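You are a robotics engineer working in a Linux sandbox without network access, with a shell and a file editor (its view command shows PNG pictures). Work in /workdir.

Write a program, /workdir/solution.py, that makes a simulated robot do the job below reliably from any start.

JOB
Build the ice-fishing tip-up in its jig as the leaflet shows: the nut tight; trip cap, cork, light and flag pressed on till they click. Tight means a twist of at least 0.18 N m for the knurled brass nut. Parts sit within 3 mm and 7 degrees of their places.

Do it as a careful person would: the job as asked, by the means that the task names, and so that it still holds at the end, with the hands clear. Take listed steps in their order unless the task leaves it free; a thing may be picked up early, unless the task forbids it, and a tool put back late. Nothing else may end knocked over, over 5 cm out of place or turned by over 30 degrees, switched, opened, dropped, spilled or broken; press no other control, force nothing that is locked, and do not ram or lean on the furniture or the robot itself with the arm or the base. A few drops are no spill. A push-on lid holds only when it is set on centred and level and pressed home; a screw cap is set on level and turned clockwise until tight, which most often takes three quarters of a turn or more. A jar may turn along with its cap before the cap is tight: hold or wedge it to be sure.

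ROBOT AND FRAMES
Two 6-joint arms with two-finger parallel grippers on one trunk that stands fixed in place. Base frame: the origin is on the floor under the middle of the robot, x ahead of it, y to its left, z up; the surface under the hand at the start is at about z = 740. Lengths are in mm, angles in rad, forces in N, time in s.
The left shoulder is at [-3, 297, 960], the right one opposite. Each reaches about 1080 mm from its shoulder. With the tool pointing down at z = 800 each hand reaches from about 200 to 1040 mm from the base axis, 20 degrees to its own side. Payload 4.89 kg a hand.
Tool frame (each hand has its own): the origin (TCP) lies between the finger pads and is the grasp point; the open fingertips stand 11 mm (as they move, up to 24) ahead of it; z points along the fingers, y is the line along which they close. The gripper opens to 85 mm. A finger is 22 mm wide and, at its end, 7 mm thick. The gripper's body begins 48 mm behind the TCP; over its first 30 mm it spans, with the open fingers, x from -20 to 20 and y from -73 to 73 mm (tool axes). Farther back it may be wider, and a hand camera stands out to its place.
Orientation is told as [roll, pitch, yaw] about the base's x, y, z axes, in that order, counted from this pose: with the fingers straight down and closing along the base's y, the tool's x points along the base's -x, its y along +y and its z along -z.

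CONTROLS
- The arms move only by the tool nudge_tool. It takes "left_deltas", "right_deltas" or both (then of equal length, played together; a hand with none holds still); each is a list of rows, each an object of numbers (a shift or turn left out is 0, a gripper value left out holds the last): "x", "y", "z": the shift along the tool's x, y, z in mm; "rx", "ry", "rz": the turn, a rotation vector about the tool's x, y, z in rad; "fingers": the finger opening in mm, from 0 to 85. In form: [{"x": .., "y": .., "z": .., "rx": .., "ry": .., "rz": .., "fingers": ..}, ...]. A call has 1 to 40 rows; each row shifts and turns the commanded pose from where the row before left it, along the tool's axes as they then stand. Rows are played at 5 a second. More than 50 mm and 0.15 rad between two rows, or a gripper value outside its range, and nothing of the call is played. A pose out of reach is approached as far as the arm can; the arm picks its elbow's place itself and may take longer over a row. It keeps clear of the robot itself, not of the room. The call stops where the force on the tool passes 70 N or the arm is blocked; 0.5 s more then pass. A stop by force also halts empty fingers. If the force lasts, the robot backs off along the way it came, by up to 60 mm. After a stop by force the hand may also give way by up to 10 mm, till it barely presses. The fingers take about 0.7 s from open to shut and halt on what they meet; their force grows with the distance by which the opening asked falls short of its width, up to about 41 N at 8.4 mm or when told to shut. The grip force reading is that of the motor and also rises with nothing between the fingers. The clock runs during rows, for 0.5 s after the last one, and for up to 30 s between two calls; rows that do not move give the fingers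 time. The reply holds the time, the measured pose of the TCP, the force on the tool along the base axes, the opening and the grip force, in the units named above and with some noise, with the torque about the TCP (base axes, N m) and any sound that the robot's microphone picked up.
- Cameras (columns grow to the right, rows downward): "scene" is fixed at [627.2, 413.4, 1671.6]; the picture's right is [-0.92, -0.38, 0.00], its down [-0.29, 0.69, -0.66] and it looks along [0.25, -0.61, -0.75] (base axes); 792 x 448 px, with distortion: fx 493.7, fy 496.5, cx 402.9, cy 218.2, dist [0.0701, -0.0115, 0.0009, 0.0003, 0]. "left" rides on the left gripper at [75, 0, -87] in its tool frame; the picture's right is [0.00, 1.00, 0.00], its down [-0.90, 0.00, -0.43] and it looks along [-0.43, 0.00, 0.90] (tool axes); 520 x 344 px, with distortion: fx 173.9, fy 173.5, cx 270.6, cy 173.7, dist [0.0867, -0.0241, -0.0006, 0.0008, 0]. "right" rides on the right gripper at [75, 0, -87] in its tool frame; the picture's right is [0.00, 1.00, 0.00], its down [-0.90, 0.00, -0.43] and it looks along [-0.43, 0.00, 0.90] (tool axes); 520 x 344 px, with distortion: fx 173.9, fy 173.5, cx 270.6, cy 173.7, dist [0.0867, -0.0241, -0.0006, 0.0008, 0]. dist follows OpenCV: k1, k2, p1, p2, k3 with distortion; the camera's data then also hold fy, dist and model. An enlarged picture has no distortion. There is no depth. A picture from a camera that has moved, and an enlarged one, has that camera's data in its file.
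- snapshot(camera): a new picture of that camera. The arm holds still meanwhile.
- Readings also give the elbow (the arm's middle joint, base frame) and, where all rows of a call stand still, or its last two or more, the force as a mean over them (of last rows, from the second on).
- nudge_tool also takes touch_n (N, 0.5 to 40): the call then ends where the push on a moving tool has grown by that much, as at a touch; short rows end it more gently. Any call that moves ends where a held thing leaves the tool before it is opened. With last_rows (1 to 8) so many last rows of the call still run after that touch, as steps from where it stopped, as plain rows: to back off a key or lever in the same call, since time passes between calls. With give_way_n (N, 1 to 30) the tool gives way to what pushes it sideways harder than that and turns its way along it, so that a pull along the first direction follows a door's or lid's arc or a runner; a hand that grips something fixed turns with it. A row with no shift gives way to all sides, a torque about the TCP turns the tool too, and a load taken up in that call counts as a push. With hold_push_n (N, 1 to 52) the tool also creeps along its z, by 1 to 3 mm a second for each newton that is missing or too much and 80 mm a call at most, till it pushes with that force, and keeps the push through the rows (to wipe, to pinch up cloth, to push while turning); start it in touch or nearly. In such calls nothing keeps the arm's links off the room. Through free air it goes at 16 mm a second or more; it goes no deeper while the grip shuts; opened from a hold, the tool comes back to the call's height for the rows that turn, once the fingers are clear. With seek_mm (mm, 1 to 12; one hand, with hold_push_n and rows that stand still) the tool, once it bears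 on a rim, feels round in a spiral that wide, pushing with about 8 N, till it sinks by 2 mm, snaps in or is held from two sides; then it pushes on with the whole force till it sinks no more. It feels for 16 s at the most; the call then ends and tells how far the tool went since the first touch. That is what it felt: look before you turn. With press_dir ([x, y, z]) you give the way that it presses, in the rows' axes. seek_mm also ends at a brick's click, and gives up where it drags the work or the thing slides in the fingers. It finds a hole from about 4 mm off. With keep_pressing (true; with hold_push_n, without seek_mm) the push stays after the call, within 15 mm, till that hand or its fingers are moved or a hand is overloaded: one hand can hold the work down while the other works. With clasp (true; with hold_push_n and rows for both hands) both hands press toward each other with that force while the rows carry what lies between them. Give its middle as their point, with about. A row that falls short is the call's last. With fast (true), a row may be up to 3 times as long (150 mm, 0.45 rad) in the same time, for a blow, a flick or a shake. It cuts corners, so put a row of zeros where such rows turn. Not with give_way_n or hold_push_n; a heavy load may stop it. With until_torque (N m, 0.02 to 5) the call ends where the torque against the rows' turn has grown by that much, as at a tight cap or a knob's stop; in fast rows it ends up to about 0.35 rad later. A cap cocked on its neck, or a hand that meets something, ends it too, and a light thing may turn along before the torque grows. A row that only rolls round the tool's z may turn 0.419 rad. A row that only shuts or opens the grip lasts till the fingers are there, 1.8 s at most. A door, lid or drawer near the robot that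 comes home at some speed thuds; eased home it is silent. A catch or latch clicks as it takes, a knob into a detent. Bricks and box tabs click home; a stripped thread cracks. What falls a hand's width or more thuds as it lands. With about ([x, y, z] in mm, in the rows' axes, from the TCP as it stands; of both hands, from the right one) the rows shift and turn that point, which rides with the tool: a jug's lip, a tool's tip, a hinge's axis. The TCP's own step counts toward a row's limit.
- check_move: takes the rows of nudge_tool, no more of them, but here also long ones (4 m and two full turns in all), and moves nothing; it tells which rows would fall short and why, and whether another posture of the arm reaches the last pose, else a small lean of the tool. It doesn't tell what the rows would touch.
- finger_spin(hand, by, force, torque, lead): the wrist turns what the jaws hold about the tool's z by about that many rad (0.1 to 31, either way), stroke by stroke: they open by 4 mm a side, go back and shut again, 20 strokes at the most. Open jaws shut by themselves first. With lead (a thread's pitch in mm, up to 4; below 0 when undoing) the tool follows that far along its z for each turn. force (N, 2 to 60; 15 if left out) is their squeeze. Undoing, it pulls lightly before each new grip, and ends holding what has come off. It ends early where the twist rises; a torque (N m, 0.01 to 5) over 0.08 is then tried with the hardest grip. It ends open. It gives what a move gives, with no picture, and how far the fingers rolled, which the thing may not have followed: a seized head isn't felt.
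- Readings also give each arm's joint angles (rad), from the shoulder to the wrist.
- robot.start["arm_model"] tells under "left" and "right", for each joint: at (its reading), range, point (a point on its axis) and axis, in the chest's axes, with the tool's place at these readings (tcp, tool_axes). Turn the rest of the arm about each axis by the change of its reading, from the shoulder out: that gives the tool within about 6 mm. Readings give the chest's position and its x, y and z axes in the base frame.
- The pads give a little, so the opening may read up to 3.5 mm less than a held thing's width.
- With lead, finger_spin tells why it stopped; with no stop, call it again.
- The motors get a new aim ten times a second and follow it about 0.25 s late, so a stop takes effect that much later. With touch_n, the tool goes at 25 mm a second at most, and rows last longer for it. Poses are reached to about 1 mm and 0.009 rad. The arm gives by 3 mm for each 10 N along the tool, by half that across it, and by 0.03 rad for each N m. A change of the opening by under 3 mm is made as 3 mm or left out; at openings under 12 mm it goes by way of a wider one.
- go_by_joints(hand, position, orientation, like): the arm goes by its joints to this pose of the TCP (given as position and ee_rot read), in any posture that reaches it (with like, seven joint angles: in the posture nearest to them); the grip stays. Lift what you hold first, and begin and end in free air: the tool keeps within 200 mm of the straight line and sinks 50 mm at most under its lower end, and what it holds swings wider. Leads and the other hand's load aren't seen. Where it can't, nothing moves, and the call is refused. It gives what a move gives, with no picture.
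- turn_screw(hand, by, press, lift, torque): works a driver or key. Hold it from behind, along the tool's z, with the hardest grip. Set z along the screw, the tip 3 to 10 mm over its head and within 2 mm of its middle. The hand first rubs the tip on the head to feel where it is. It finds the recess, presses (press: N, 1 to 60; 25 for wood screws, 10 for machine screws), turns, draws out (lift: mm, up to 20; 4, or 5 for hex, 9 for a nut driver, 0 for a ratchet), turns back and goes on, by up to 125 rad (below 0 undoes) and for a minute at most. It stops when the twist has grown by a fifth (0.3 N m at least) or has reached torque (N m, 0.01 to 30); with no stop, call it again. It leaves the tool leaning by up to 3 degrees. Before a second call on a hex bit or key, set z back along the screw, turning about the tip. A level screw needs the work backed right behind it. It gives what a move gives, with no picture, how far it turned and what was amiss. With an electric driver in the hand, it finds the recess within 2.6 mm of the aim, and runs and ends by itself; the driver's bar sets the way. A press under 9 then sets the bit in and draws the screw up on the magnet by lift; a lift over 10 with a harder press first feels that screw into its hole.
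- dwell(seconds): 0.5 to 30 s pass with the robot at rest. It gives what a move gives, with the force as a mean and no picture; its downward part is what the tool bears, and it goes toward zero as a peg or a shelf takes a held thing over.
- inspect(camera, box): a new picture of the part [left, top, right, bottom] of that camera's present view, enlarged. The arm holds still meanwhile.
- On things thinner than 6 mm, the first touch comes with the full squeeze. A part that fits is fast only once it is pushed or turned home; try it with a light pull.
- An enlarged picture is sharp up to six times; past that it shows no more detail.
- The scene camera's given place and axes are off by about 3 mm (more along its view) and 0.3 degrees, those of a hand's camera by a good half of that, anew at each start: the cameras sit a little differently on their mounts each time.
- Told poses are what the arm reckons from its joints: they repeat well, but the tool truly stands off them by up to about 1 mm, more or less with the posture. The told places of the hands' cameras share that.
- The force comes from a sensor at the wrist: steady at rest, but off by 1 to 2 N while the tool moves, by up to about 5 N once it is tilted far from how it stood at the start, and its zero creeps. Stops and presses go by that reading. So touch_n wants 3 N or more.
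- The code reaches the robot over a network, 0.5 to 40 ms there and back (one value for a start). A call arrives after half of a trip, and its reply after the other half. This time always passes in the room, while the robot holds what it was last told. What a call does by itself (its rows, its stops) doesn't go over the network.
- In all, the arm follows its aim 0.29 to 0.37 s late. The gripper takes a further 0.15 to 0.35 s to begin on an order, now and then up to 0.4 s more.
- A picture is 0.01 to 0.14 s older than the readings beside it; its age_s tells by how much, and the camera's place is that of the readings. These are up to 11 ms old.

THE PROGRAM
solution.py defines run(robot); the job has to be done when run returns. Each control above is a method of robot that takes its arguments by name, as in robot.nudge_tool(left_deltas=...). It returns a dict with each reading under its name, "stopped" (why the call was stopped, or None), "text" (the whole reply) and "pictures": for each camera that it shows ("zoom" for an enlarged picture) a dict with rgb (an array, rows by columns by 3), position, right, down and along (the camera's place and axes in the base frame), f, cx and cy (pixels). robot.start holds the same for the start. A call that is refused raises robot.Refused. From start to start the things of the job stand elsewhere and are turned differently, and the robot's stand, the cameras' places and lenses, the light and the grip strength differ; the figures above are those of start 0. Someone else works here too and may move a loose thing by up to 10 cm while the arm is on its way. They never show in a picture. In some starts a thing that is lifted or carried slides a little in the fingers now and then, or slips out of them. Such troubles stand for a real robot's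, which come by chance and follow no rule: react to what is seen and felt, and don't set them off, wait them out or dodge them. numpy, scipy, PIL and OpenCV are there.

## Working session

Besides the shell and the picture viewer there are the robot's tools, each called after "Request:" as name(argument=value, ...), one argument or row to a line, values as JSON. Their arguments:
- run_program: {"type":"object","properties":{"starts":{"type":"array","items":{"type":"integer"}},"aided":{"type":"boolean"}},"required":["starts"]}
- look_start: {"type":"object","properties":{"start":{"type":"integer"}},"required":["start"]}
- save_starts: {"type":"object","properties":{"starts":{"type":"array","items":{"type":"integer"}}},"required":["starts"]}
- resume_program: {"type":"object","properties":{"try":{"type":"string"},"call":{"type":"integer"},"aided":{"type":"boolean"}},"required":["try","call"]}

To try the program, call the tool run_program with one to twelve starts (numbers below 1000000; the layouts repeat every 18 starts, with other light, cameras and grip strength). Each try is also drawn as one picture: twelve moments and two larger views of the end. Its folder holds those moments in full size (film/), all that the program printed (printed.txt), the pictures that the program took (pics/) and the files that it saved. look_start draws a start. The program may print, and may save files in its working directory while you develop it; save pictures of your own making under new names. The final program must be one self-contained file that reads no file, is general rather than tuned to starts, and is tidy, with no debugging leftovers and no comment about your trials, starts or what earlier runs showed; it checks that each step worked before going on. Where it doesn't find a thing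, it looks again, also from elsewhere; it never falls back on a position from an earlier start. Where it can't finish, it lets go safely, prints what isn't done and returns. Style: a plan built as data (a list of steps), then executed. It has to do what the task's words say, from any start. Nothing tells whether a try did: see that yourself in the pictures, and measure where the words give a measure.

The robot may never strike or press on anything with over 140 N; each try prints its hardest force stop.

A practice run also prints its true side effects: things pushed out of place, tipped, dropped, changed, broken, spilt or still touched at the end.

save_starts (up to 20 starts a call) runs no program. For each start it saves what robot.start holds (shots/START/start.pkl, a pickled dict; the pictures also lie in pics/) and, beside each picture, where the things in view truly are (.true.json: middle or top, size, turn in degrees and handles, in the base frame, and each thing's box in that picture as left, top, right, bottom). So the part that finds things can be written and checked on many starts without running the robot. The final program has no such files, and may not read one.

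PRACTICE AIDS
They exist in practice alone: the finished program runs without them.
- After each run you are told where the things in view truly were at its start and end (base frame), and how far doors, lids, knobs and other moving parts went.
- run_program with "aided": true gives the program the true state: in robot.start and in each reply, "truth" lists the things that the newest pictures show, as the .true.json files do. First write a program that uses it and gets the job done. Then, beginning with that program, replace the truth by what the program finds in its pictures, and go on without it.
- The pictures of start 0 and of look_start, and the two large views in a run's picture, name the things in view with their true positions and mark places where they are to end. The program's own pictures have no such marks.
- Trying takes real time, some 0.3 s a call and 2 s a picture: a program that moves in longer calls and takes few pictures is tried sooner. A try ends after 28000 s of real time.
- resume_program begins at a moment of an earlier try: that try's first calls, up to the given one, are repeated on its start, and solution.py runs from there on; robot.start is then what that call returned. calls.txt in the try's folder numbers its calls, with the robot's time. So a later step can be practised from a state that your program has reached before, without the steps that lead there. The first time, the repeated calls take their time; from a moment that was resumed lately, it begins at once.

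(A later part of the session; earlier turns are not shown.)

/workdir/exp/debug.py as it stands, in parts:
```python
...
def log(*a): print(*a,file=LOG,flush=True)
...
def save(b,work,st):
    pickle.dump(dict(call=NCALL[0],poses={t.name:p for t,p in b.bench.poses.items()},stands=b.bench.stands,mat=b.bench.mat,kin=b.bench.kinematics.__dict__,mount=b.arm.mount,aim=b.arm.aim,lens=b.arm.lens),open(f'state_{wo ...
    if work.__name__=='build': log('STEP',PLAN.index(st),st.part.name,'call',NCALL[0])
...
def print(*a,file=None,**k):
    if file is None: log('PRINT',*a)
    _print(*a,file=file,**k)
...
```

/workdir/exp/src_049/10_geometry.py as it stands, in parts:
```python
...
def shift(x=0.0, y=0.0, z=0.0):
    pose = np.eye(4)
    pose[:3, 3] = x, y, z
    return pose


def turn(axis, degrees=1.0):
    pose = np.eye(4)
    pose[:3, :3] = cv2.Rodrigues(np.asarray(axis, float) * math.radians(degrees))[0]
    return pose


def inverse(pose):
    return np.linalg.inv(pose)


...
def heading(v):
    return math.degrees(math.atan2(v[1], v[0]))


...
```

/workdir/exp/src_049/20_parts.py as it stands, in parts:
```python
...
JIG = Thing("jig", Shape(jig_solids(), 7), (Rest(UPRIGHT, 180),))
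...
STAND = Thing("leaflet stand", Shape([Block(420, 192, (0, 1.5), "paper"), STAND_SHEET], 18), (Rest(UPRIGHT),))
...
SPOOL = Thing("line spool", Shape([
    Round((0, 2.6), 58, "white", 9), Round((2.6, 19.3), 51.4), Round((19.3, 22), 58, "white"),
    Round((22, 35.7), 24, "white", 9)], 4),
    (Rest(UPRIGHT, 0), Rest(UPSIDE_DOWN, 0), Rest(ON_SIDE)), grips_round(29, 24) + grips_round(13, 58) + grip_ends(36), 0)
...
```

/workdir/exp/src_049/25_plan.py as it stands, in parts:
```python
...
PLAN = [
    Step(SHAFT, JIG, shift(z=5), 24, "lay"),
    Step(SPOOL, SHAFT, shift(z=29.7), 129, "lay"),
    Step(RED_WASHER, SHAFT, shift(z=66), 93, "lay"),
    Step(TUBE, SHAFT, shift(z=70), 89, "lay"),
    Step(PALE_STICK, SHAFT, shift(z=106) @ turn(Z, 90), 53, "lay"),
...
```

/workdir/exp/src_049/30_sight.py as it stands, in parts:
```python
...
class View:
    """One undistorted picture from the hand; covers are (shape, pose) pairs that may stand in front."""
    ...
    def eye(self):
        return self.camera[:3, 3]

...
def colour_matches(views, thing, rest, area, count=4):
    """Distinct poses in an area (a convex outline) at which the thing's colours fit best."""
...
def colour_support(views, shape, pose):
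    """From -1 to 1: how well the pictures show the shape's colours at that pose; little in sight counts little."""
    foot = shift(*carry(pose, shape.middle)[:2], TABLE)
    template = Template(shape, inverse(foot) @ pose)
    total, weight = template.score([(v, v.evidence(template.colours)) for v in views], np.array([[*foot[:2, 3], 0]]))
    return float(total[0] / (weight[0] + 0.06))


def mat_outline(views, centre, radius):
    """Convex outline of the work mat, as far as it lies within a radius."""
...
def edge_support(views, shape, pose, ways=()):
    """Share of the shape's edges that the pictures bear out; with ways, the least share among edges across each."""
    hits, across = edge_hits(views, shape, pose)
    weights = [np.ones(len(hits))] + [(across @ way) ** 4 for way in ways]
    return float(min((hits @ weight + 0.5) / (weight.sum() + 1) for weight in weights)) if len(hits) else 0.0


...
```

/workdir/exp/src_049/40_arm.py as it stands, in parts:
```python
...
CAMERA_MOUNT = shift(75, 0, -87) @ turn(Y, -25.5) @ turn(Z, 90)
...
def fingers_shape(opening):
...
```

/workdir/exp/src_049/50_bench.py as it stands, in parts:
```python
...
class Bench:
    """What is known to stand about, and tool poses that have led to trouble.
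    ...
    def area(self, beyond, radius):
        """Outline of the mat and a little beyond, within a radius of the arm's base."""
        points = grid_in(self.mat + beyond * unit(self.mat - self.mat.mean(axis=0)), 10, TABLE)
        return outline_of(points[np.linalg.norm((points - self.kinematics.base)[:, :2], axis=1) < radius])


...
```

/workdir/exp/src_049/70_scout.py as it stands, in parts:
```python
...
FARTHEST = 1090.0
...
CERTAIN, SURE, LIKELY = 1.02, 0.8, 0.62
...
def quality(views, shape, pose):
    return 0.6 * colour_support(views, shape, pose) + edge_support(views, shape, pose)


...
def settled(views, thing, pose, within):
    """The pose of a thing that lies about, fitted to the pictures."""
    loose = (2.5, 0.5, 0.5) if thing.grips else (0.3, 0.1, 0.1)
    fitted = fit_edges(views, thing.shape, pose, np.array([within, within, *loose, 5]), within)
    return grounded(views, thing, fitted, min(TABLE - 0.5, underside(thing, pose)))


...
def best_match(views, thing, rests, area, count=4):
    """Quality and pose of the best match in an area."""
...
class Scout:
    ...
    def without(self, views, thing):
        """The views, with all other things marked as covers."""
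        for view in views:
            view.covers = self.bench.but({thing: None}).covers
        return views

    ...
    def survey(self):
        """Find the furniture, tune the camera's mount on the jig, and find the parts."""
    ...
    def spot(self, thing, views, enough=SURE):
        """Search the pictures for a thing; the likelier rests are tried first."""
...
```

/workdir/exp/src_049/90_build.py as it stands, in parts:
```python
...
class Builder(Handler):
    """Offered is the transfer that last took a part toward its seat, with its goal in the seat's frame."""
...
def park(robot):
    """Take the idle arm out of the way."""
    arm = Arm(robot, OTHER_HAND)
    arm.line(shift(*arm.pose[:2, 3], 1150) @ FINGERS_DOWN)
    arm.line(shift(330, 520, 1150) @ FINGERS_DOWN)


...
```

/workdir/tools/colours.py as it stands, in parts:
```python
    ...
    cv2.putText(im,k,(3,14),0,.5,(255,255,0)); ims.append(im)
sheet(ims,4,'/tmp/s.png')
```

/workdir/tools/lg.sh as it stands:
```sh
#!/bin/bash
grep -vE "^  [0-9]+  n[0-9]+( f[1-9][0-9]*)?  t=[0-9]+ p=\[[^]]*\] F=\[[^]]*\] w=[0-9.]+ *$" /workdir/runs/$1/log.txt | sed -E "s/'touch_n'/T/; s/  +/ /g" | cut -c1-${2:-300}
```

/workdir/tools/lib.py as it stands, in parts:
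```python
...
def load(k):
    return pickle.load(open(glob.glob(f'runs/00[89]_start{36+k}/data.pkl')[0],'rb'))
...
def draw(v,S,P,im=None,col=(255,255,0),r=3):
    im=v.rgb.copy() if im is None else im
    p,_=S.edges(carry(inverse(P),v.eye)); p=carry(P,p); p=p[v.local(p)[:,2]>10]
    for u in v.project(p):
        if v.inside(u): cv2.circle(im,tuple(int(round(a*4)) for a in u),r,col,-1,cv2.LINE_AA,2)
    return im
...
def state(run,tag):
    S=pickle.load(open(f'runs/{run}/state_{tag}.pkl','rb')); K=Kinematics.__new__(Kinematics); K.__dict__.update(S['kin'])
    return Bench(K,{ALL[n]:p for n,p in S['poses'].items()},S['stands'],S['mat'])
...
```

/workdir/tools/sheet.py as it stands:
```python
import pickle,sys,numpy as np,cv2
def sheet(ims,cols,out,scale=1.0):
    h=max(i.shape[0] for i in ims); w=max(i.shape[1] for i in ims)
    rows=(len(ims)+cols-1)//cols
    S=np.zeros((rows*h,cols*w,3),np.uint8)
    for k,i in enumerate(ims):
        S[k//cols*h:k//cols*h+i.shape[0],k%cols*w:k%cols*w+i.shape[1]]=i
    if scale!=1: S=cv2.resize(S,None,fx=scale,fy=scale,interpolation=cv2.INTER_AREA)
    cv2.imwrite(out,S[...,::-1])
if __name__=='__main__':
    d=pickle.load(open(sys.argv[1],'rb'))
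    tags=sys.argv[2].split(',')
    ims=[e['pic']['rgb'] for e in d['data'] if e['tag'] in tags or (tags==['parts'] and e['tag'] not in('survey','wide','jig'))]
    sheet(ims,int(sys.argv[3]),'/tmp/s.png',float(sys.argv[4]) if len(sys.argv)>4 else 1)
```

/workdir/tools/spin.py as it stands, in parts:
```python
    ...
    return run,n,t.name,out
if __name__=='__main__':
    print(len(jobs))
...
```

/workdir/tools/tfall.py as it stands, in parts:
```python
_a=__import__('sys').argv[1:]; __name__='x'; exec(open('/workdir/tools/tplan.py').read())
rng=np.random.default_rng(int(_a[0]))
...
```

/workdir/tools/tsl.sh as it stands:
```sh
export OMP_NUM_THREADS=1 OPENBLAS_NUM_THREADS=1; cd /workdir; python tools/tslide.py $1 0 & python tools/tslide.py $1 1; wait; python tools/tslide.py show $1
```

View /tmp/m627.png

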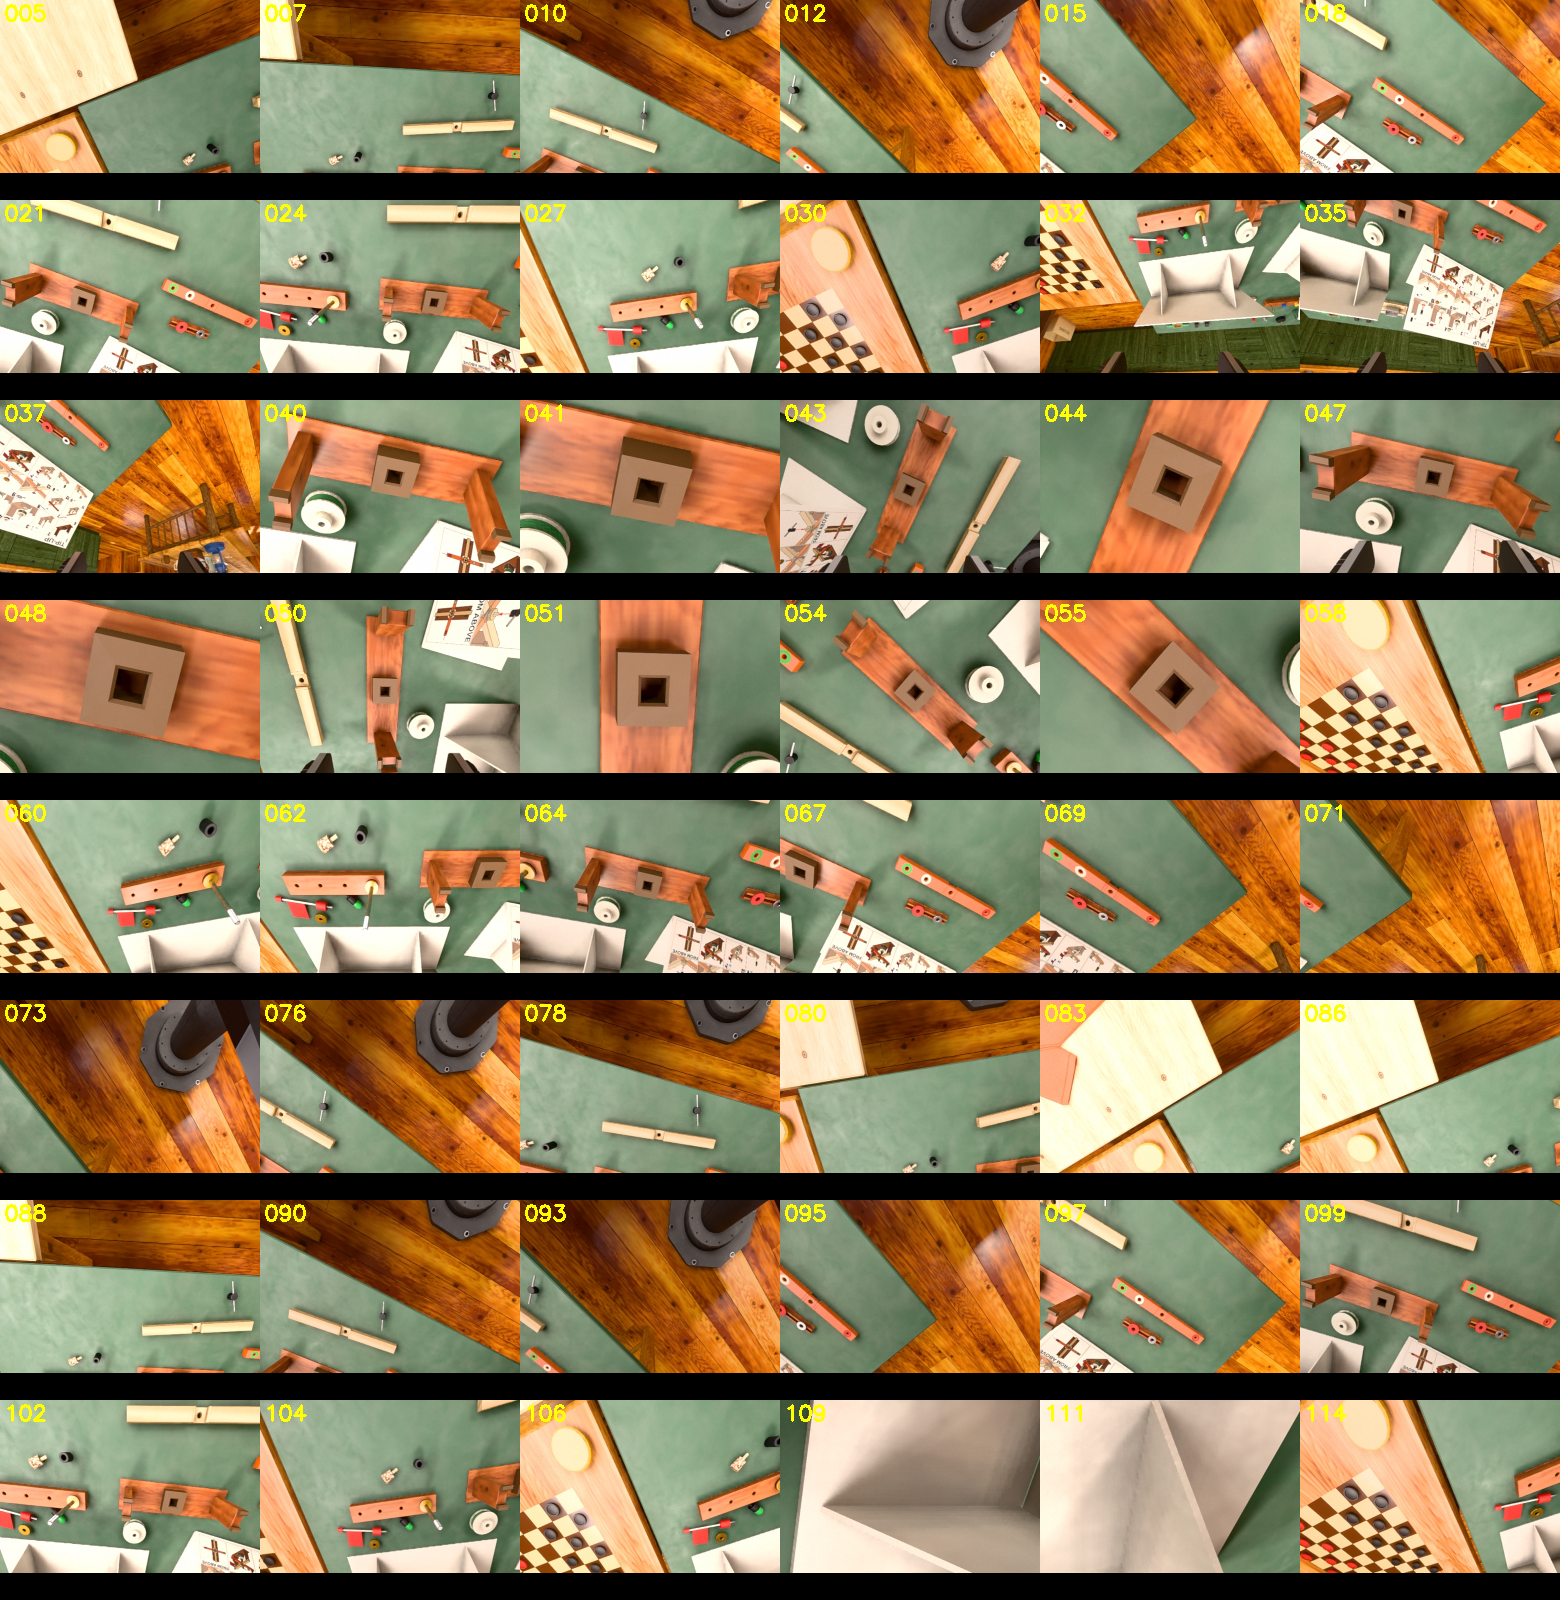

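```bash
cd /workdir && cat > tools/replay.py <<'E'
from lib import *
import json
def views_of(run,n=23):
    out=[]
    for f in sorted(glob.glob(f'runs/{run}/pics/*_zoom.json'))[:n]:
        j=json.load(open(f)); j['rgb']=cv2.imread(f[:-4]+'png')[:,:,::-1].copy()
        C=np.eye(4); C[:3,:3]=Rotation.from_matrix(np.column_stack([j[k] for k in('right','down','along')])).as_matrix(); C[:3,3]=j['position']
        out.append(View(j,C@inverse(CAMERA_MOUNT),CAMERA_MOUNT,fingers_shape(85)))
    return out
KIN=state('048_start552','build0').kinematics
def scout():
    s=Scout.__new__(Scout); s.bench=Bench(KIN); return s
E
cat > /tmp/t1.py <<'E'
import sys; sys.path.insert(0,'/workdir/tools')
from replay import *
vs=views_of('050_start627'); views,afar=vs[:10],vs[10:13]
s=scout(); s.bench=replace(s.bench,mat=mat_outline(views+afar,KIN.base,1300))
for enough in (LIKELY,LIKELY,CERTAIN):
    t=time.time()
    score,pose=best_match(s.without(views+afar,None),STAND,STAND.rests,s.bench.area(250,1400),8)
    print(score,pose[:3,3],heading(pose[:3,0]),colour_support(views+afar,STAND.shape,pose),edge_support(views+afar,STAND.shape,pose),time.time()-t)
    if score<enough: break
    s.bench=replace(s.bench,stands=s.bench.stands+(pose,))
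ims=[]
for v in (vs[7],vs[8],vs[10],vs[11]):
    im=v.rgb.copy()
    for p,c in zip(s.bench.stands,((255,0,0),(0,0,255),(255,0,255))): draw(v,STAND.shape,p,im,c,5)
    ims.append(im)
sheet(ims,2,'/tmp/s.png',1)
print(s.spot(JIG,views), s.spot(SPOOL,views), s.bench.poses.get(SPOOL))
print(best_match(s.without(views,SPOOL),SPOOL,SPOOL.rests[:1],s.bench.area(5,FARTHEST)))
E
python3 /tmp/t1.py; nproc; ls runs | grep -E "^0(4[0-9]|50)_" | wc -l
```

```text
1.0859770135315372 [1132.16 -471.94  740.68] 90.07461180629383 0.37120167065774234 0.8632560111368918 3.8452486991882324
1.0489274449080632 [1095.74   36.58  740.63] -100.81589248023232 0.4033810677423771 0.806898804262637 3.713777542114258
0.5966108293523308 [ 512.48 -905.05  740.73] 90.14548772157558 0.16145965324472117 0.49973503740549813 2.67063045501709
True True [[   1.      0.     -0.01  978.08]
 [  -0.      1.      0.   -312.78]
 [   0.01   -0.      1.    739.65]
 [   0.      0.      0.      1.  ]]
(0.879687327469337, array([[   1.  ,    0.  ,   -0.01,  978.08],
       [  -0.  ,    1.  ,    0.  , -312.78],
       [   0.01,   -0.  ,    1.  ,  739.65],
       [   0.  ,    0.  ,    0.  ,    1.  ]]))
2
88
```

View /tmp/s.png

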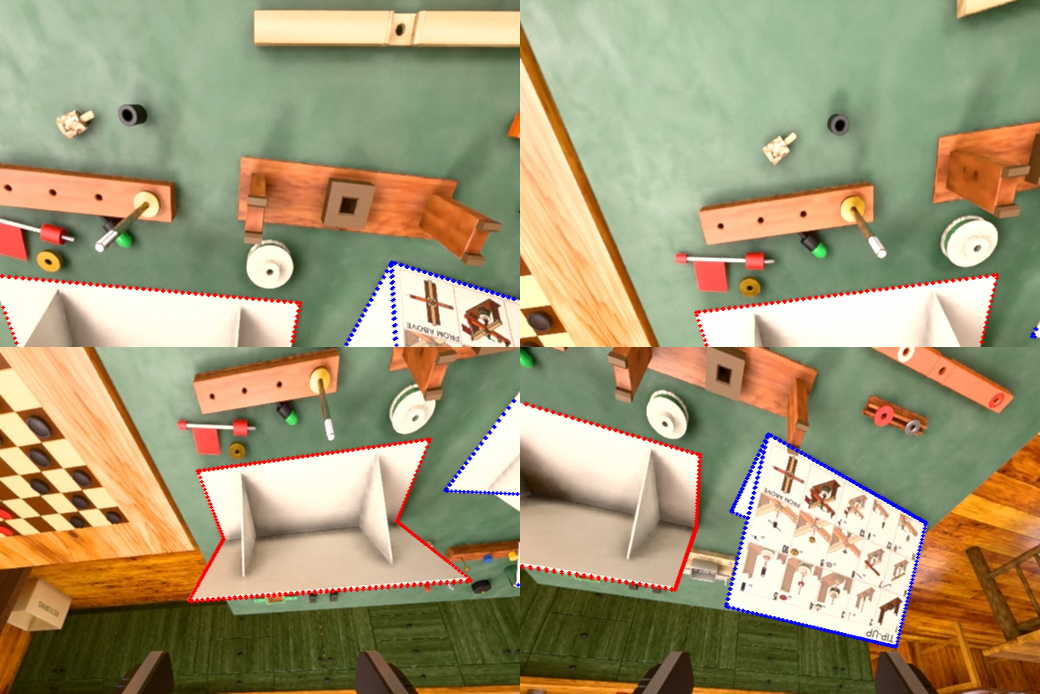

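```bash
cd /workdir && cat >> tools/replay.py <<'E'
class FakeArm:
    def __init__(s,vs): s.vs=list(vs); s.mount=CAMERA_MOUNT; s.n=0
    def zoom(s,*a):
        v=s.vs[s.n]; s.n+=1; v.camera=v.tool@s.mount; return v
    look=zoom
def replayed(run,n=35,say=print):
    s=scout(); s.arm=FakeArm(views_of(run,n)); s.go=lambda g:True
    spot=s.spot
    def sp(thing,views,*a):
        r=spot(thing,views,*a); P=s.bench.poses.get(thing); s.views=views
        say(thing.name,r,len(views),'' if P is None else f"{P[:3,3]} q {quality(views,thing.shape,P):.2f}")
        return r
    s.spot=sp; s.survey(); return s
E
cat > /tmp/t2.py <<'E'
import sys; sys.path.insert(0,'/workdir/tools')
from replay import *
s=replayed('050_start627')
print([ (p[:3,3],heading(p[:3,0])) for p in s.bench.stands]); print(inverse(CAMERA_MOUNT)@s.arm.mount)
views=s.without(s.views,SPOOL)
for p in colour_matches(views,SPOOL,SPOOL.rests[0],s.bench.area(5,FARTHEST),8):
    f=settled(views,SPOOL,p,4.8); print(p[:3,3],f[:3,3],colour_support(views,SPOOL.shape,f),edge_support(views,SPOOL.shape,f))
P=shift(976,-315,740); print(colour_support(views,SPOOL.shape,P),edge_support(views,SPOOL.shape,P))
for i,v in enumerate(views): print(i,round(colour_support([v],SPOOL.shape,P),2),round(edge_support([v],SPOOL.shape,P),2),end=' | ')
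E
python3 /tmp/t2.py
```

```text
jig True 10 [ 891.31 -233.09  739.55] q 1.16
shaft holder True 15 [ 911.45 -535.11  740.19] q 1.07
orange flag stick True 15 [798.54  50.69 740.24] q 0.95
pale cross stick True 15 [ 734.39 -220.87  739.88] q 0.97
line spool True 15 [ 977.36 -314.5   740.67] q 1.06
red signal flag True 15 [ 969.61 -558.68  751.63] q 1.21
spool shaft True 15 [ 911.52 -459.82  745.84] q 0.86
green strike light True 15 [ 932.57 -523.96  749.46] q 0.80
red drag washer True 15 [871.48  10.42 753.74] q 1.27
steel top washer True 15 [870.9   65.52 753.85] q 1.25
washer rack True 15 [870.58  33.44 739.85] q 0.88
black trip cap True 15 [ 657.19 -151.2   740.12] q 1.10
black guide tube True 15 [ 827.37 -470.26  740.21] q 1.17
knurled brass nut True 15 [1002.33 -596.81  739.51] q 1.03
hook cork True 15 [ 923.46 -616.84  747.89] q 1.42
[(array([1131.75, -474.26,  740.68]), 89.99207322920881), (array([1095.57,   34.65,  740.84]), -100.73034577187973)]
[[ 1.   -0.    0.   -1.73]
 [ 0.    1.   -0.    1.44]
 [-0.    0.    1.   -1.36]
 [ 0.    0.    0.    1.  ]]
[ 975.96 -312.43  740.  ] [ 977.36 -314.5   740.67] 0.5281660782983337 0.7465026838992284
[ 987.99 -316.43  740.  ] [ 980.82 -314.65  746.34] 0.2802918172557503 0.23873539232030622
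[ 971.95 -324.42  740.  ] [ 969.56 -324.39  744.26] 0.0998220967491992 0.18533157088786845
[ 963.94 -312.43  740.  ] [ 967.19 -313.19  739.55] 0.1927244762733737 0.20593921915110983
[ 979.97 -300.44  740.  ] [ 978.91 -300.96  740.8 ] 0.1033906695963223 0.21345700057239778
[ 983.98 -328.42  740.  ] [ 984.68 -328.68  739.56] 0.05318381814972311 0.137724878833649
[ 967.95 -300.44  740.  ] [ 971.17 -301.17  739.57] 0.059296503267269984 0.2040345534014776
[1000.02 -316.43  740.  ] [1000.02 -315.13  739.59] -0.04435692626536864 0.14949419939564507
0.48984656488499373 0.44866720557201073
0 0.0 0.0 | 1 0.0 0.0 | 2 0.0 0.0 | 3 0.0 0.0 | 4 0.0 0.0 | 5 0.0 0.0 | 6 0.24 0.44 | 7 0.36 0.56 | 8 0.14 0.52 | 9 0.0 0.0 | 10 0.33 0.37 | 11 0.74 0.4 | 12 0.65 0.39 | 13 0.36 0.54 | 14 0.59 0.38 | 
```

```bash
cd /workdir && cat > exp/short.py <<'E'
def _run(robot):
    b=Builder(robot); park(robot)
    try:
        b.survey()
        log('stands',[(p[:3,3],heading(p[:3,0])) for p in b.bench.stands],'mat',b.bench.mat,'base',b.bench.kinematics.base,'mount',inverse(CAMERA_MOUNT)@b.arm.mount)
        log('area',b.bench.area(5,FARTHEST))
        save(b,b.clear,PLAN[1])
    except Trouble as e: log('trouble',e)
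E
bash tools/build.sh exp/debug.py exp/short.py; grep -n "CAMERA_MOUNT" src/*.py; sed -n 90,172p src/50_bench.py; cat runs/050_start627/pics/000_right.json; cat runs/050_start626/pics/000_right.json
```

```text
src/40_arm.py:9:CAMERA_MOUNT = shift(75, 0, -87) @ turn(Y, -25.5) @ turn(Z, 90)
src/40_arm.py:128:        self.mount = CAMERA_MOUNT
src/40_arm.py:196:        tool[:3, :3] = axes @ CAMERA_MOUNT[:3, :3].T
        arm, wrist = self.kinematics.links(joints)
        far = min(self.room_round(arm, ARM_RADIUS + 3, far), self.room_round(wrist, WRIST_RADIUS + 5, far))
        carried = [(GRIPPER_BODY, tool), (fingers, tool)]
        if load and far > 0:
            carried.append((load[0], tool @ load[1]))
            far = self.room_for(*carried[-1], min(far, self.headroom(*carried[-1])))
        to_arm = min(shape.nearest(carry(inverse(pose), arm), ARM_RADIUS + 30) for shape, pose in carried) - ARM_RADIUS
        return min(far, 10 * to_arm if passing else to_arm - 3)

    def arc(self, start, end, step):
        """Poses between two sets of joint angles, each a row apart."""
        count = 1
        while True:
            poses = [self.kinematics.pose(q) for q in np.linspace(start, end, count + 1)]
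            if all(len(straight(a, b, step, step / 215)) == 1 for a, b in zip(poses, poses[1:])):
                return poses[1:]
            count += 1 + count // 4

    def detours(self, start, goal):
        """Chains of joint angles to go by: direct, ever higher and nearer to the base, first out from under
        what hangs over the hand, then by way of a station.
        """
        kinematics, random = self.kinematics, np.random.default_rng(0)

        def raised(pose, up, inward, back=0.0):
            way = up * Z + inward * unit((kinematics.base - pose[:3, 3]) * (1, 1, 0))
            return kinematics.joints(shift(*way) @ pose @ shift(z=-back), spare=5)

        yield []
        for up, inward in ((40, 0), (80, 20), (130, 50), (180, 90), (240, 140), (60, 80), (120, 160)):
            height = min(start[2, 3], goal[2, 3]) + up
            yield [raised(pose, max(0, height - pose[2, 3]), inward * (pose[2, 3] < height)) for pose in (start, goal)]
            yield [raised(start, up, inward), raised(goal, up, inward)]
        for inward, up in itertools.product((60, 120, 180), (100, 200)):
            yield [raised(start, 0, inward), raised(start, up, inward), raised(goal, up, inward), raised(goal, 0, inward)]
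        azimuth = heading(start[:3, 3] + goal[:3, 3] - 2 * kinematics.base)
        for widest_roll in np.linspace(0, 2, 100):
            first, last = (raised(pose, *random.uniform(0, (200, 150, 80))) for pose in (start, goal))
            middle = kinematics.joints(self.station(azimuth, *random.uniform((550, 950), (750, 1150))))
            if first is not None and last is not None:
                rolls = np.array([first[5], last[5]]) + widest_roll * random.uniform(-1, 1, 2)
                yield [first, *map(np.append, (first[:5], middle[:5], middle[:5], last[:5]), rolls.repeat(2)), last]

    def route(self, start, joints, goal, opening, load=None):
        """Poses that lead from a pose with some joint readings to the goal, or None.

        Tight ways are a last resort and are gone slowly.
        """
        room_at = partial(self.room, opening=opening, far=25, load=load, passing=True)
        rooms = room_at(start), room_at(goal)
        first, last = self.kinematics.joints(start, spare=-3), self.kinematics.joints(goal)
        if self.room(goal, opening) <= 0:
            return None
        first = joints if first is None else first
        first[5] += 2 * math.pi * round((joints[5] - first[5]) / (2 * math.pi))

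        def is_free(pose, share):
            needed = min(22, *(room - 1 + 0.1 * np.linalg.norm((pose - end)[:3, 3]) for room, end in zip(rooms, (start, goal))))
            return room_at(pose) >= min(needed, share * needed)

        for share, step, count in ((1, 30, 40), (0.6, 20, 50), (0.3, 12, None)):
            for vias in itertools.islice(self.detours(start, goal), count):
                if all(via is not None for via in vias):
                    chain = [first, *vias, last]
                    poses = [pose for a, b in zip(chain, chain[1:]) for pose in self.arc(a, b, step)][:-1]
                    if all(is_free(pose, share) for pose in poses):
                        return poses + [goal]
        return None

    def station(self, azimuth, radius, height, tilt=0.0):
        """A tool pose in polar terms about the arm's base, tilted outward."""
        return (shift(*self.kinematics.base[:2], height) @ turn(Z, azimuth) @ shift(radius)
                @ turn(Y, -tilt) @ FINGERS_DOWN)

    def area(self, beyond, radius):
        """Outline of the mat and a little beyond, within a radius of the arm's base."""
        points = grid_in(self.mat + beyond * unit(self.mat - self.mat.mean(axis=0)), 10, TABLE)
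        return outline_of(points[np.linalg.norm((points - self.kinematics.base)[:, :2], axis=1) < radius])


def facing(point, azimuth, tilt, roll, distance, aside=10.0):
    """A tool pose that points at a spot from a distance, tilted toward an azimuth."""
    return shift(*point) @ turn(Z, azimuth) @ turn(Y, -tilt) @ turn(Z, roll) @ FINGERS_DOWN @ shift(-aside, 0, -distance)
{"position": [412.1, -560.8, 1160.8], "right": [0.0002, 1.0, -0.0012], "down": [0.9016, 0.0003, 0.4325], "along": [0.4325, -0.0012, -0.9016], "f": 173.9, "cx": 270.6, "cy": 173.7, "fy": 173.5, "dist": [0.0867, -0.0241, -0.0006, 0.0008, 0], "model": "radial", "age_s": 0.049}{"position": [394.6, -448.2, 1176.5], "right": [-0.0011, 1.0, -0.0007], "down": [0.9024, 0.0013, 0.4309], "along": [0.4309, -0.0001, -0.9024], "f": 173.9, "cx": 270.6, "cy": 173.7, "fy": 173.5, "dist": [0.0867, -0.0241, -0.0006, 0.0008, 0], "model": "radial", "age_s": 0.042}
```

Request:
run_program(
  starts=[627],
)

```text
start 627: the program ran to its end; ended at 144 s after 67 calls; force stops 0; side effects: none; picture: runs/051_start627/film.png
truly, at the start (base frame, mm): spool shaft middle [910.0, -460.0, 824.0], turned -90.0 degrees; line spool middle [976.0, -315.0, 758.0], turned 3.0 degrees; red drag washer middle [870.0, 10.0, 756.0], turned -90.0 degrees; black guide tube middle [826.0, -471.0, 758.0], turned 157.0 degrees; pale cross stick middle [734.0, -221.0, 750.0], turned -84.0 degrees; orange flag stick middle [798.0, 50.0, 750.0], turned 89.0 degrees; steel top washer middle [870.0, 65.0, 756.0], turned -90.0 degrees; knurled brass nut middle [1001.0, -597.0, 747.0], turned 61.0 degrees; black trip cap middle [656.0, -151.0, 749.0], turned 21.0 degrees; red signal flag middle [978.0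, -624.0, 746.0], turned -9.0 degrees; green strike light middle [951.0, -509.0, 749.0], turned 39.0 degrees; hook cork middle [839.0, -531.0, 749.0], turned -165.0 degrees
truly, at the end (base frame, mm): spool shaft middle [910.0, -460.0, 824.0], turned -90.0 degrees; line spool middle [976.0, -315.0, 758.0], turned 3.0 degrees; red drag washer middle [870.0, 10.0, 756.0], turned -90.0 degrees; black guide tube middle [826.0, -471.0, 758.0], turned 157.0 degrees; pale cross stick middle [734.0, -221.0, 750.0], turned -84.0 degrees; orange flag stick middle [798.0, 50.0, 750.0], turned 89.0 degrees; steel top washer middle [870.0, 65.0, 756.0], turned -90.0 degrees; knurled brass nut middle [1001.0, -597.0, 747.0], turned 61.0 degrees; black trip cap middle [656.0, -151.0, 749.0], turned 21.0 degrees; red signal flag middle [978.0, -624.0, 746.0], turned -9.0 degrees; green strike light middle [951.0, -509.0, 749.0], turned 39.0 degrees; hook cork middle [839.0, -531.0, 749.0], turned -165.0 degrees; tin of beeswax middle [690.0, -850.0, 737.0], turned 0.0 degrees; checker middle [823.0, -927.0, 730.0], turned 0.0 degrees; checker middle [775.0, -975.0, 730.0], turned 0.0 degrees; checker middle [875.0, -975.0, 730.0], turned 0.0 degrees
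```

```bash
cd /workdir && cp exp/solution_049.py solution.py; bash tools/lg.sh 051_start627 260 | head -120
```

```text
spot jig True q 1.12 at [ 891. -233. 740.] up [0. 0. 1.] [42s]
spot shaft holder True q 1.08 at [ 911. -535. 740.] up [ 0. -0. 1.] [60s]
spot orange flag stick True q 0.95 at [798. 51. 740.] up [ 0. -0. 1.] [62s]
spot pale cross stick True q 0.97 at [ 734. -221. 740.] up [0. 0. 1.] [66s]
spot line spool False [72s]
spot red signal flag True q 1.20 at [ 969. -559. 752.] up [-0.2 1. -0. ] [75s]
spot spool shaft True q 0.85 at [ 911. -460. 746.] up [0. 0. 1.] [95s]
spot green strike light True q 0.83 at [ 932. -524. 749.] up [-1. -0. -0.] [96s]
spot red drag washer True q 1.27 at [871. 11. 754.] up [ 0. -0. 1.] [97s]
spot steel top washer False [100s]
spot washer rack False [102s]
spot black trip cap True q 1.18 at [ 657. -151. 740.] up [-0. 0. 1.] [103s]
spot black guide tube True q 1.16 at [ 827. -470. 740.] up [0. 0. 1.] [104s]
spot knurled brass nut True q 0.90 at [1002. -597. 740.] up [ 0. -0. 1.] [105s]
spot hook cork True q 1.40 at [ 908. -576. 748.] up [-1. 0. 0.1] [108s]
spot line spool False [152s]
spot steel top washer False [156s]
spot washer rack True q 0.71 at [870. 34. 740.] up [0. 0. 1.] [160s]
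stands [(array([1095.35, 34.86, 740.84]), -100.779179849347)] mat [[1263.9 -712. ]
 [1031.9 280. ]
 [ 871.9 288. ]
 [ 791.9 288. ]
 [ 615.9 280. ]
 [ 607.9 144. ]
 [ 607.9 -208. ]
 [ 615.9 -752. ]
 [1191.9 -752. ]
 [1263.9 -744. ]] base [ 59.9 -420. 959.9] mount [[ 1. -0. -0. -1.19]
 [ 0. 1. -0. 1.05]
 [ 0. 0. 1. -1.58]
 [ 0. 0. 0. 1. ]]
area [[1141.08 -281.73]
 [1131.03 -221.76]
 [1120.97 -171.78]
 [1110.91 -131.8 ]
 [1080.73 -41.84]
 [1060.61 8.13]
 [1000.25 128.08]
 [ 970.08 178.05]
 [ 949.96 208.04]
 [ 919.78 248.02]
 [ 899.66 268.01]
 [ 879.54 288. ]
 [ 698.48 288. ]
 [ 618. 278. ]
 [ 607.94 198.04]
 [ 607.94 -461.65]
 [ 618. -751.51]
 [1090.79 -751.51]
 [1100.85 -741.51]
 [1131.03 -621.57]
 [1141.08 -551.6 ]]
```

```bash
cd /workdir && cat > /tmp/t3.py <<'E'
import sys; sys.path.insert(0,'/workdir/tools')
from replay import *
print(KIN.base)
K=state('051_start627','clear1').kinematics
for run in ('051_start627',):
  vs=views_of(run,13)
  for v in vs: v.tool=v.tool
  for dx in (0,3,7):
    s=scout(); s.bench=replace(Bench(K),mat=mat_outline(vs,K.base,1300)+dx)
    for enough in (LIKELY,LIKELY):
        views=s.without(vs,None); res=[]
        for pose in colour_matches(views,STAND,STAND.rests[0],s.bench.area(250,1400),8):
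            for g in (pose,pose@turn(Z,180)):
                f=settled(views,STAND,g,1.2*18); q=quality(views,STAND.shape,f); res.append((q,f))
                print('   ',np.round(g[:2,3]),round(heading(g[:3,0])),'->',np.round(f[:2,3]),round(heading(f[:3,0])),round(q,2), round(colour_support(views,STAND.shape,g),2))
        score,pose=max(res,key=lambda r:r[0]); print(dx,score,pose[:3,3])
        s.bench=replace(s.bench,stands=s.bench.stands+(pose,))
E
python3 /tmp/t3.py
```

```text
[  60.1 -420.1  960. ]
    [1191. -465.] 106 -> [1175. -465.] 105 0.37 0.47
    [1191. -465.] -74 -> [1181. -460.] -73 0.22 0.24
    [1136. -447.] 106 -> [1141. -465.] 99 0.43 0.39
    [1136. -447.] -74 -> [1138. -458.] -78 0.21 0.13
    [1095.   16.] -103 -> [1096.   36.] -101 1.05 0.35
    [1095.   16.] 77 -> [1096.   36.] 79 0.75 0.17
    [1157. -482.] 83 -> [1132. -472.] 90 1.08 0.4
    [1157. -482.] -97 -> [1149. -481.] -97 0.31 0.28
    [1176.   64.] 87 -> [1177.   65.] 87 0.46 0.38
    [1176.   64.] -93 -> [1171.   63.] -91 0.46 0.3
    [1120.   53.] 79 -> [1096.   36.] 79 0.75 0.35
    [1120.   53.] -101 -> [1096.   36.] -101 1.05 0.38
    [1192. -525.] 103 -> [1177. -521.] 106 0.36 0.42
    [1192. -525.] -77 -> [1194. -531.] -78 0.24 0.23
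    [1207. -484.] 134 -> [1209. -487.] 132 0.35 0.35
    [1207. -484.] -46 -> [1211. -484.] -46 0.2 0.15
0 1.0838791852231562 [1131.96 -472.27  740.7 ]
    [1095.   16.] -103 -> [1096.   36.] -101 1.05 0.35
    [1095.   16.] 77 -> [1096.   36.] 79 0.75 0.17
    [1176.   64.] 87 -> [1177.   65.] 87 0.46 0.38
    [1176.   64.] -93 -> [1171.   63.] -91 0.46 0.3
    [1120.   53.] 79 -> [1096.   36.] 79 0.75 0.35
    [1120.   53.] -101 -> [1096.   36.] -101 1.05 0.38
    [1183.   97.] 60 -> [1183.  102.] 60 0.44 0.4
    [1183.   97.] -120 -> [1184.  101.] -120 0.44 0.32
    [1198.  164.] 56 -> [1194.  157.] 55 0.48 0.36
    [1198.  164.] -124 -> [1184.  165.] -124 0.48 0.26
    [1091.   66.] -126 -> [1099.   74.] -123 0.34 0.24
    [1091.   66.] 54 -> [1091.   68.] 55 0.19 0.06
    [1091.   12.] -126 -> [1096.   14.] -123 0.33 0.26
    [1091.   12.] 54 -> [1094.   14.] 55 0.17 -0.01
    [1161.   38.] 56 -> [1162.   37.] 55 0.38 0.31
    [1161.   38.] -124 -> [1167.   38.] -124 0.45 0.34
0 1.04808041079098 [1095.67   36.38  740.63]
    [1177. -468.] 103 -> [1165. -463.] 102 0.4 0.47
    [1177. -468.] -77 -> [1161. -459.] -79 0.24 0.25
    [1097.   13.] -99 -> [1096.   36.] -101 1.04 0.37
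    [1097.   13.] 81 -> [1096.   36.] 79 0.74 0.21
    [1139. -426.] 106 -> [1140. -429.] 102 0.37 0.37
    [1139. -426.] -74 -> [1144. -447.] -76 0.19 0.08
    [1160. -485.] 79 -> [1161. -483.] 81 0.4 0.39
    [1160. -485.] -101 -> [1158. -484.] -100 0.29 0.27
    [1195. -522.] 103 -> [1194. -520.] 102 0.35 0.42
    [1195. -522.] -77 -> [1197. -530.] -78 0.24 0.23
    [1179.   67.] 87 -> [1179.   65.] 88 0.46 0.38
    [1179.   67.] -93 -> [1170.   63.] -90 0.46 0.31
    [1210. -499.] 134 -> [1197. -499.] 133 0.42 0.36
    [1210. -499.] -46 -> [1197. -499.] -47 0.24 0.16
    [1123.   56.] 79 -> [1125.   69.] 77 0.42 0.35
    [1123.   56.] -101 -> [1096.   36.] -101 1.05 0.33
3 1.0481443570134594 [1095.67   36.39  740.63]
    [1177. -468.] 103 -> [1165. -463.] 102 0.4 0.47
    [1177. -468.] -77 -> [1161. -459.] -79 0.24 0.25
    [1139. -426.] 106 -> [1140. -429.] 102 0.37 0.37
    [1139. -426.] -74 -> [1144. -447.] -76 0.19 0.08
    [1160. -485.] 79 -> [1161. -483.] 81 0.4 0.39
    [1160. -485.] -101 -> [1158. -484.] -100 0.29 0.27
    [1195. -522.] 103 -> [1194. -520.] 102 0.35 0.42
    [1195. -522.] -77 -> [1197. -530.] -78 0.24 0.23
    [1210. -499.] 134 -> [1197. -499.] 133 0.42 0.36
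    [1210. -499.] -46 -> [1197. -499.] -47 0.24 0.16
    [1214. -485.] 79 -> [1211. -481.] 81 0.33 0.32
    [1214. -485.] -101 -> [1215. -491.] -99 0.22 0.18
    [1160. -431.] 79 -> [1156. -423.] 78 0.32 0.35
    [1160. -431.] -101 -> [1155. -418.] -101 0.17 0.14
    [1169. -459.] 137 -> [1168. -461.] 137 0.32 0.37
    [1169. -459.] -43 -> [1166. -458.] -43 0.16 0.06
3 0.41791391235408704 [1196.52 -499.23  740.71]
    [1164. -470.] 99 -> [1132. -472.] 90 1.08 0.44
    [1164. -470.] -81 -> [1132. -472.] -90 0.85 0.24
    [1101.   17.] -99 -> [1096.   36.] -101 1.05 0.36
    [1101.   17.] 81 -> [1096.   36.] 79 0.75 0.2
    [1216. -494.] 106 -> [1221. -499.] 105 0.34 0.37
    [1216. -494.] -74 -> [1218. -495.] -69 0.25 0.22
    [1200.   78.] 79 -> [1208.   70.] 77 0.51 0.37
    [1200.   78.] -101 -> [1193.   76.] -101 0.49 0.24
    [1109.   60.] 79 -> [1101.   64.] 79 0.64 0.35
    [1109.   60.] -101 -> [1096.   36.] -101 1.05 0.39
    [1181. -481.] 130 -> [1187. -484.] 131 0.39 0.43
    [1181. -481.] -50 -> [1177. -479.] -47 0.18 0.11
    [1201. -511.] 83 -> [1190. -512.] 89 0.4 0.41
    [1201. -511.] -97 -> [1202. -522.] -95 0.23 0.2
    [1162. -451.] 75 -> [1151. -459.] 77 0.39 0.36
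    [1162. -451.] -105 -> [1150. -459.] -104 0.25 0.18
7 1.080341507671203 [1131.96 -472.26  740.7 ]
    [1101.   17.] -99 -> [1096.   36.] -101 1.05 0.36
    [1101.   17.] 81 -> [1096.   36.] 79 0.75 0.2
    [1200.   78.] 79 -> [1208.   70.] 77 0.51 0.37
    [1200.   78.] -101 -> [1193.   76.] -101 0.49 0.24
    [1109.   60.] 79 -> [1101.   64.] 79 0.64 0.35
    [1109.   60.] -101 -> [1096.   36.] -101 1.05 0.39
    [1183.  113.] 52 -> [1188.  116.] 54 0.44 0.38
    [1183.  113.] -128 -> [1191.  111.] -127 0.46 0.36
    [1116.   19.] -126 -> [1124.   14.] -125 0.32 0.29
    [1116.   19.] 54 -> [1123.   13.] 56 0.25 0.17
    [1165.   35.] 87 -> [1166.   31.] 88 0.39 0.31
    [1165.   35.] -93 -> [1164.   36.] -89 0.4 0.25
    [1165.   58.] 52 -> [1166.   57.] 52 0.37 0.33
    [1165.   58.] -128 -> [1171.   58.] -128 0.45 0.35
    [1092.   81.] -118 -> [1091.   87.] -117 0.33 0.28
    [1092.   81.] 62 -> [1095.   89.] 60 0.25 0.08
7 1.0490719101947756 [1095.67   36.38  740.63]
```

```bash
cd /workdir && ls -d runs/04[0389]_* runs/050_* | wc -l; ls -d runs/03[4-9]_* | wc -l; ls runs/040_start500/pics | head -12; ls -d runs/040* ; cat > /tmp/b1.py <<'E'
import os; os.environ['OMP_NUM_THREADS']=os.environ['OPENBLAS_NUM_THREADS']='1'
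import sys; sys.path.insert(0,'/workdir/tools')
from replay import *
cv2.setNumThreads(1)
from multiprocessing import Pool
def old(views,area): return best_match(views,STAND,STAND.rests,area,8)
def wide(views,area):
    m=[(0,None)]
    for pose in colour_matches(views,STAND,STAND.rests[0],area,8):
        for g in (pose,pose@turn(Z,180)):
            f=settled(views,STAND,g,55); f=settled(views,STAND,f,21); m.append((quality(views,STAND.shape,f),f))
    return max(m,key=lambda r:r[0])
def job(a):
    run,dx,name=a
    vs=views_of(run,13); s=scout(); s.bench=replace(s.bench,mat=mat_outline(vs,KIN.base,1300)+dx); out=[]; t=time.time()
    for enough in (LIKELY,LIKELY):
        score,pose=globals()[name](s.without(vs,None),s.bench.area(250,1400))
        out.append(f"{score:.2f} ({pose[0,3]:.0f},{pose[1,3]:.0f},{heading(pose[:3,0]):.0f})")
        if score<enough: break
        s.bench=replace(s.bench,stands=s.bench.stands+(pose,))
    return f"{int(run.split('start')[1])%18:2d} {run} {dx} {name} "+'  '.join(out)+f' {time.time()-t:.0f}s'
if __name__=='__main__':
    runs=[r[5:] for r in sorted(glob.glob('runs/049_*')+glob.glob('runs/050_*'))]
    jobs=[(r,3,n) for r in runs for n in ('old','wide')]
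    with Pool(2) as p: print('\n'.join(sorted(p.map(job,jobs,1))))
E
time python3 /tmp/b1.py
```

```text
60
26
runs/040_start408
runs/040_start409
runs/040_start410
runs/040_start411
runs/040_start412
runs/040_start413
runs/040_start414
runs/040_start415
runs/040_start416
runs/040_start417
runs/040_start418
runs/040_start419
 0 049_start612 3 old 1.20 (1110,28,-94)  1.15 (1133,-473,90) 8s
 0 049_start612 3 wide 1.21 (1109,28,-94)  1.15 (1133,-473,90) 13s
 0 050_start630 3 old 1.18 (1108,29,-94)  1.14 (1132,-473,90) 8s
 0 050_start630 3 wide 1.22 (1108,29,-94)  1.14 (1132,-473,90) 14s
 1 049_start613 3 old 1.06 (1127,-476,90)  0.91 (1147,47,-97) 7s
 1 049_start613 3 wide 1.06 (1127,-476,90)  0.90 (1147,47,-97) 12s
 1 050_start631 3 old 1.27 (1128,-475,90)  1.24 (1147,48,-97) 7s
 1 050_start631 3 wide 1.27 (1128,-475,90)  1.25 (1147,48,-97) 13s
 2 049_start614 3 old 1.26 (1129,-475,90)  1.20 (1149,-3,-82) 7s
 2 049_start614 3 wide 1.26 (1129,-475,90)  1.17 (1149,-3,-82) 12s
 2 050_start632 3 old 1.14 (1133,-476,90)  1.11 (1152,-4,-82) 8s
 2 050_start632 3 wide 1.15 (1152,-4,-82)  1.14 (1133,-476,90) 13s
 3 049_start615 3 old 1.21 (1131,-474,90)  1.19 (1138,13,-101) 7s
 3 049_start615 3 wide 1.21 (1131,-474,90)  1.19 (1139,13,-101) 13s
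 3 050_start633 3 old 1.24 (1132,-471,90)  1.23 (1138,16,-101) 7s
 3 050_start633 3 wide 1.23 (1132,-471,90)  1.23 (1138,16,-101) 13s
 4 049_start616 3 old 1.21 (1128,-527,90)  1.11 (1047,-62,-96) 8s
 4 049_start616 3 wide 1.22 (1128,-527,90)  1.11 (1048,-62,-96) 15s
 4 050_start634 3 old 1.10 (1133,-525,90)  1.06 (1051,-60,-96) 9s
 4 050_start634 3 wide 1.10 (1133,-525,90)  1.07 (1051,-60,-96) 14s
 5 049_start617 3 old 1.22 (1186,-24,-92)  1.19 (1134,-475,90) 7s
 5 049_start617 3 wide 1.21 (1186,-24,-92)  1.19 (1134,-475,90) 13s
 5 050_start635 3 old 1.25 (1183,-23,-92)  1.24 (1131,-475,90) 7s
 5 050_start635 3 wide 1.25 (1183,-23,-92)  1.25 (1131,-475,90) 12s
 6 049_start618 3 old 1.16 (1128,-476,90)  1.02 (1150,-11,-81) 7s
 6 049_start618 3 wide 1.17 (1128,-476,90)  1.03 (1150,-11,-81) 13s
 7 049_start619 3 old 1.01 (757,158,-47)  1.09 (1137,-172,135) 8s
 7 049_start619 3 wide 1.03 (757,158,-47)  1.11 (1136,-172,135) 14s
 8 049_start620 3 old 1.20 (1128,-475,90)  1.15 (1102,30,-83) 7s
 8 049_start620 3 wide 1.19 (1128,-475,90)  1.13 (1102,30,-83) 12s
 9 049_start621 3 old 1.16 (1131,-474,90)  1.11 (1081,28,-101) 7s
 9 049_start621 3 wide 1.16 (1132,-474,90)  1.09 (1081,28,-101) 12s
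10 049_start622 3 old 1.26 (1125,-10,-89)  0.91 (1131,-430,90) 7s
10 049_start622 3 wide 1.22 (1125,-9,-89)  1.21 (1131,-473,90) 13s
11 049_start623 3 old 1.24 (1090,-70,-86)  1.16 (1131,-577,90) 8s
11 049_start623 3 wide 1.24 (1090,-70,-86)  1.16 (1131,-577,90) 13s
12 050_start624 3 old 1.16 (1131,-474,90)  1.10 (1067,-10,-100) 8s
12 050_start624 3 wide 1.17 (1131,-474,90)  1.11 (1067,-10,-100) 13s
13 050_start625 3 old 1.13 (1088,18,-83)  1.10 (1131,-474,90) 8s
13 050_start625 3 wide 1.14 (1088,18,-83)  1.09 (1131,-474,90) 13s
14 050_start626 3 old 1.21 (1173,-71,-93)  1.07 (1130,-573,90) 7s
14 050_start626 3 wide 1.21 (1173,-70,-93)  1.07 (1130,-573,90) 12s
15 050_start627 3 old 1.05 (1096,37,-101)  0.43 (1140,-468,98) 7s
15 050_start627 3 wide 1.09 (1132,-472,90)  1.05 (1096,37,-101) 12s
16 050_start628 3 old 1.25 (1131,-527,90)  1.18 (1172,-49,-97) 7s
16 050_start628 3 wide 1.25 (1131,-527,90)  1.19 (1172,-49,-97) 13s
17 050_start629 3 old 1.25 (1174,-31,-89)  1.17 (1130,-522,90) 7s
17 050_start629 3 wide 1.26 (1174,-31,-89)  1.17 (1130,-522,90) 13sls: cannot access 'runs/040_start500/pics': No such file or directory

real	4m15.655s
user	8m15.082s
sys	0m1.832s
```

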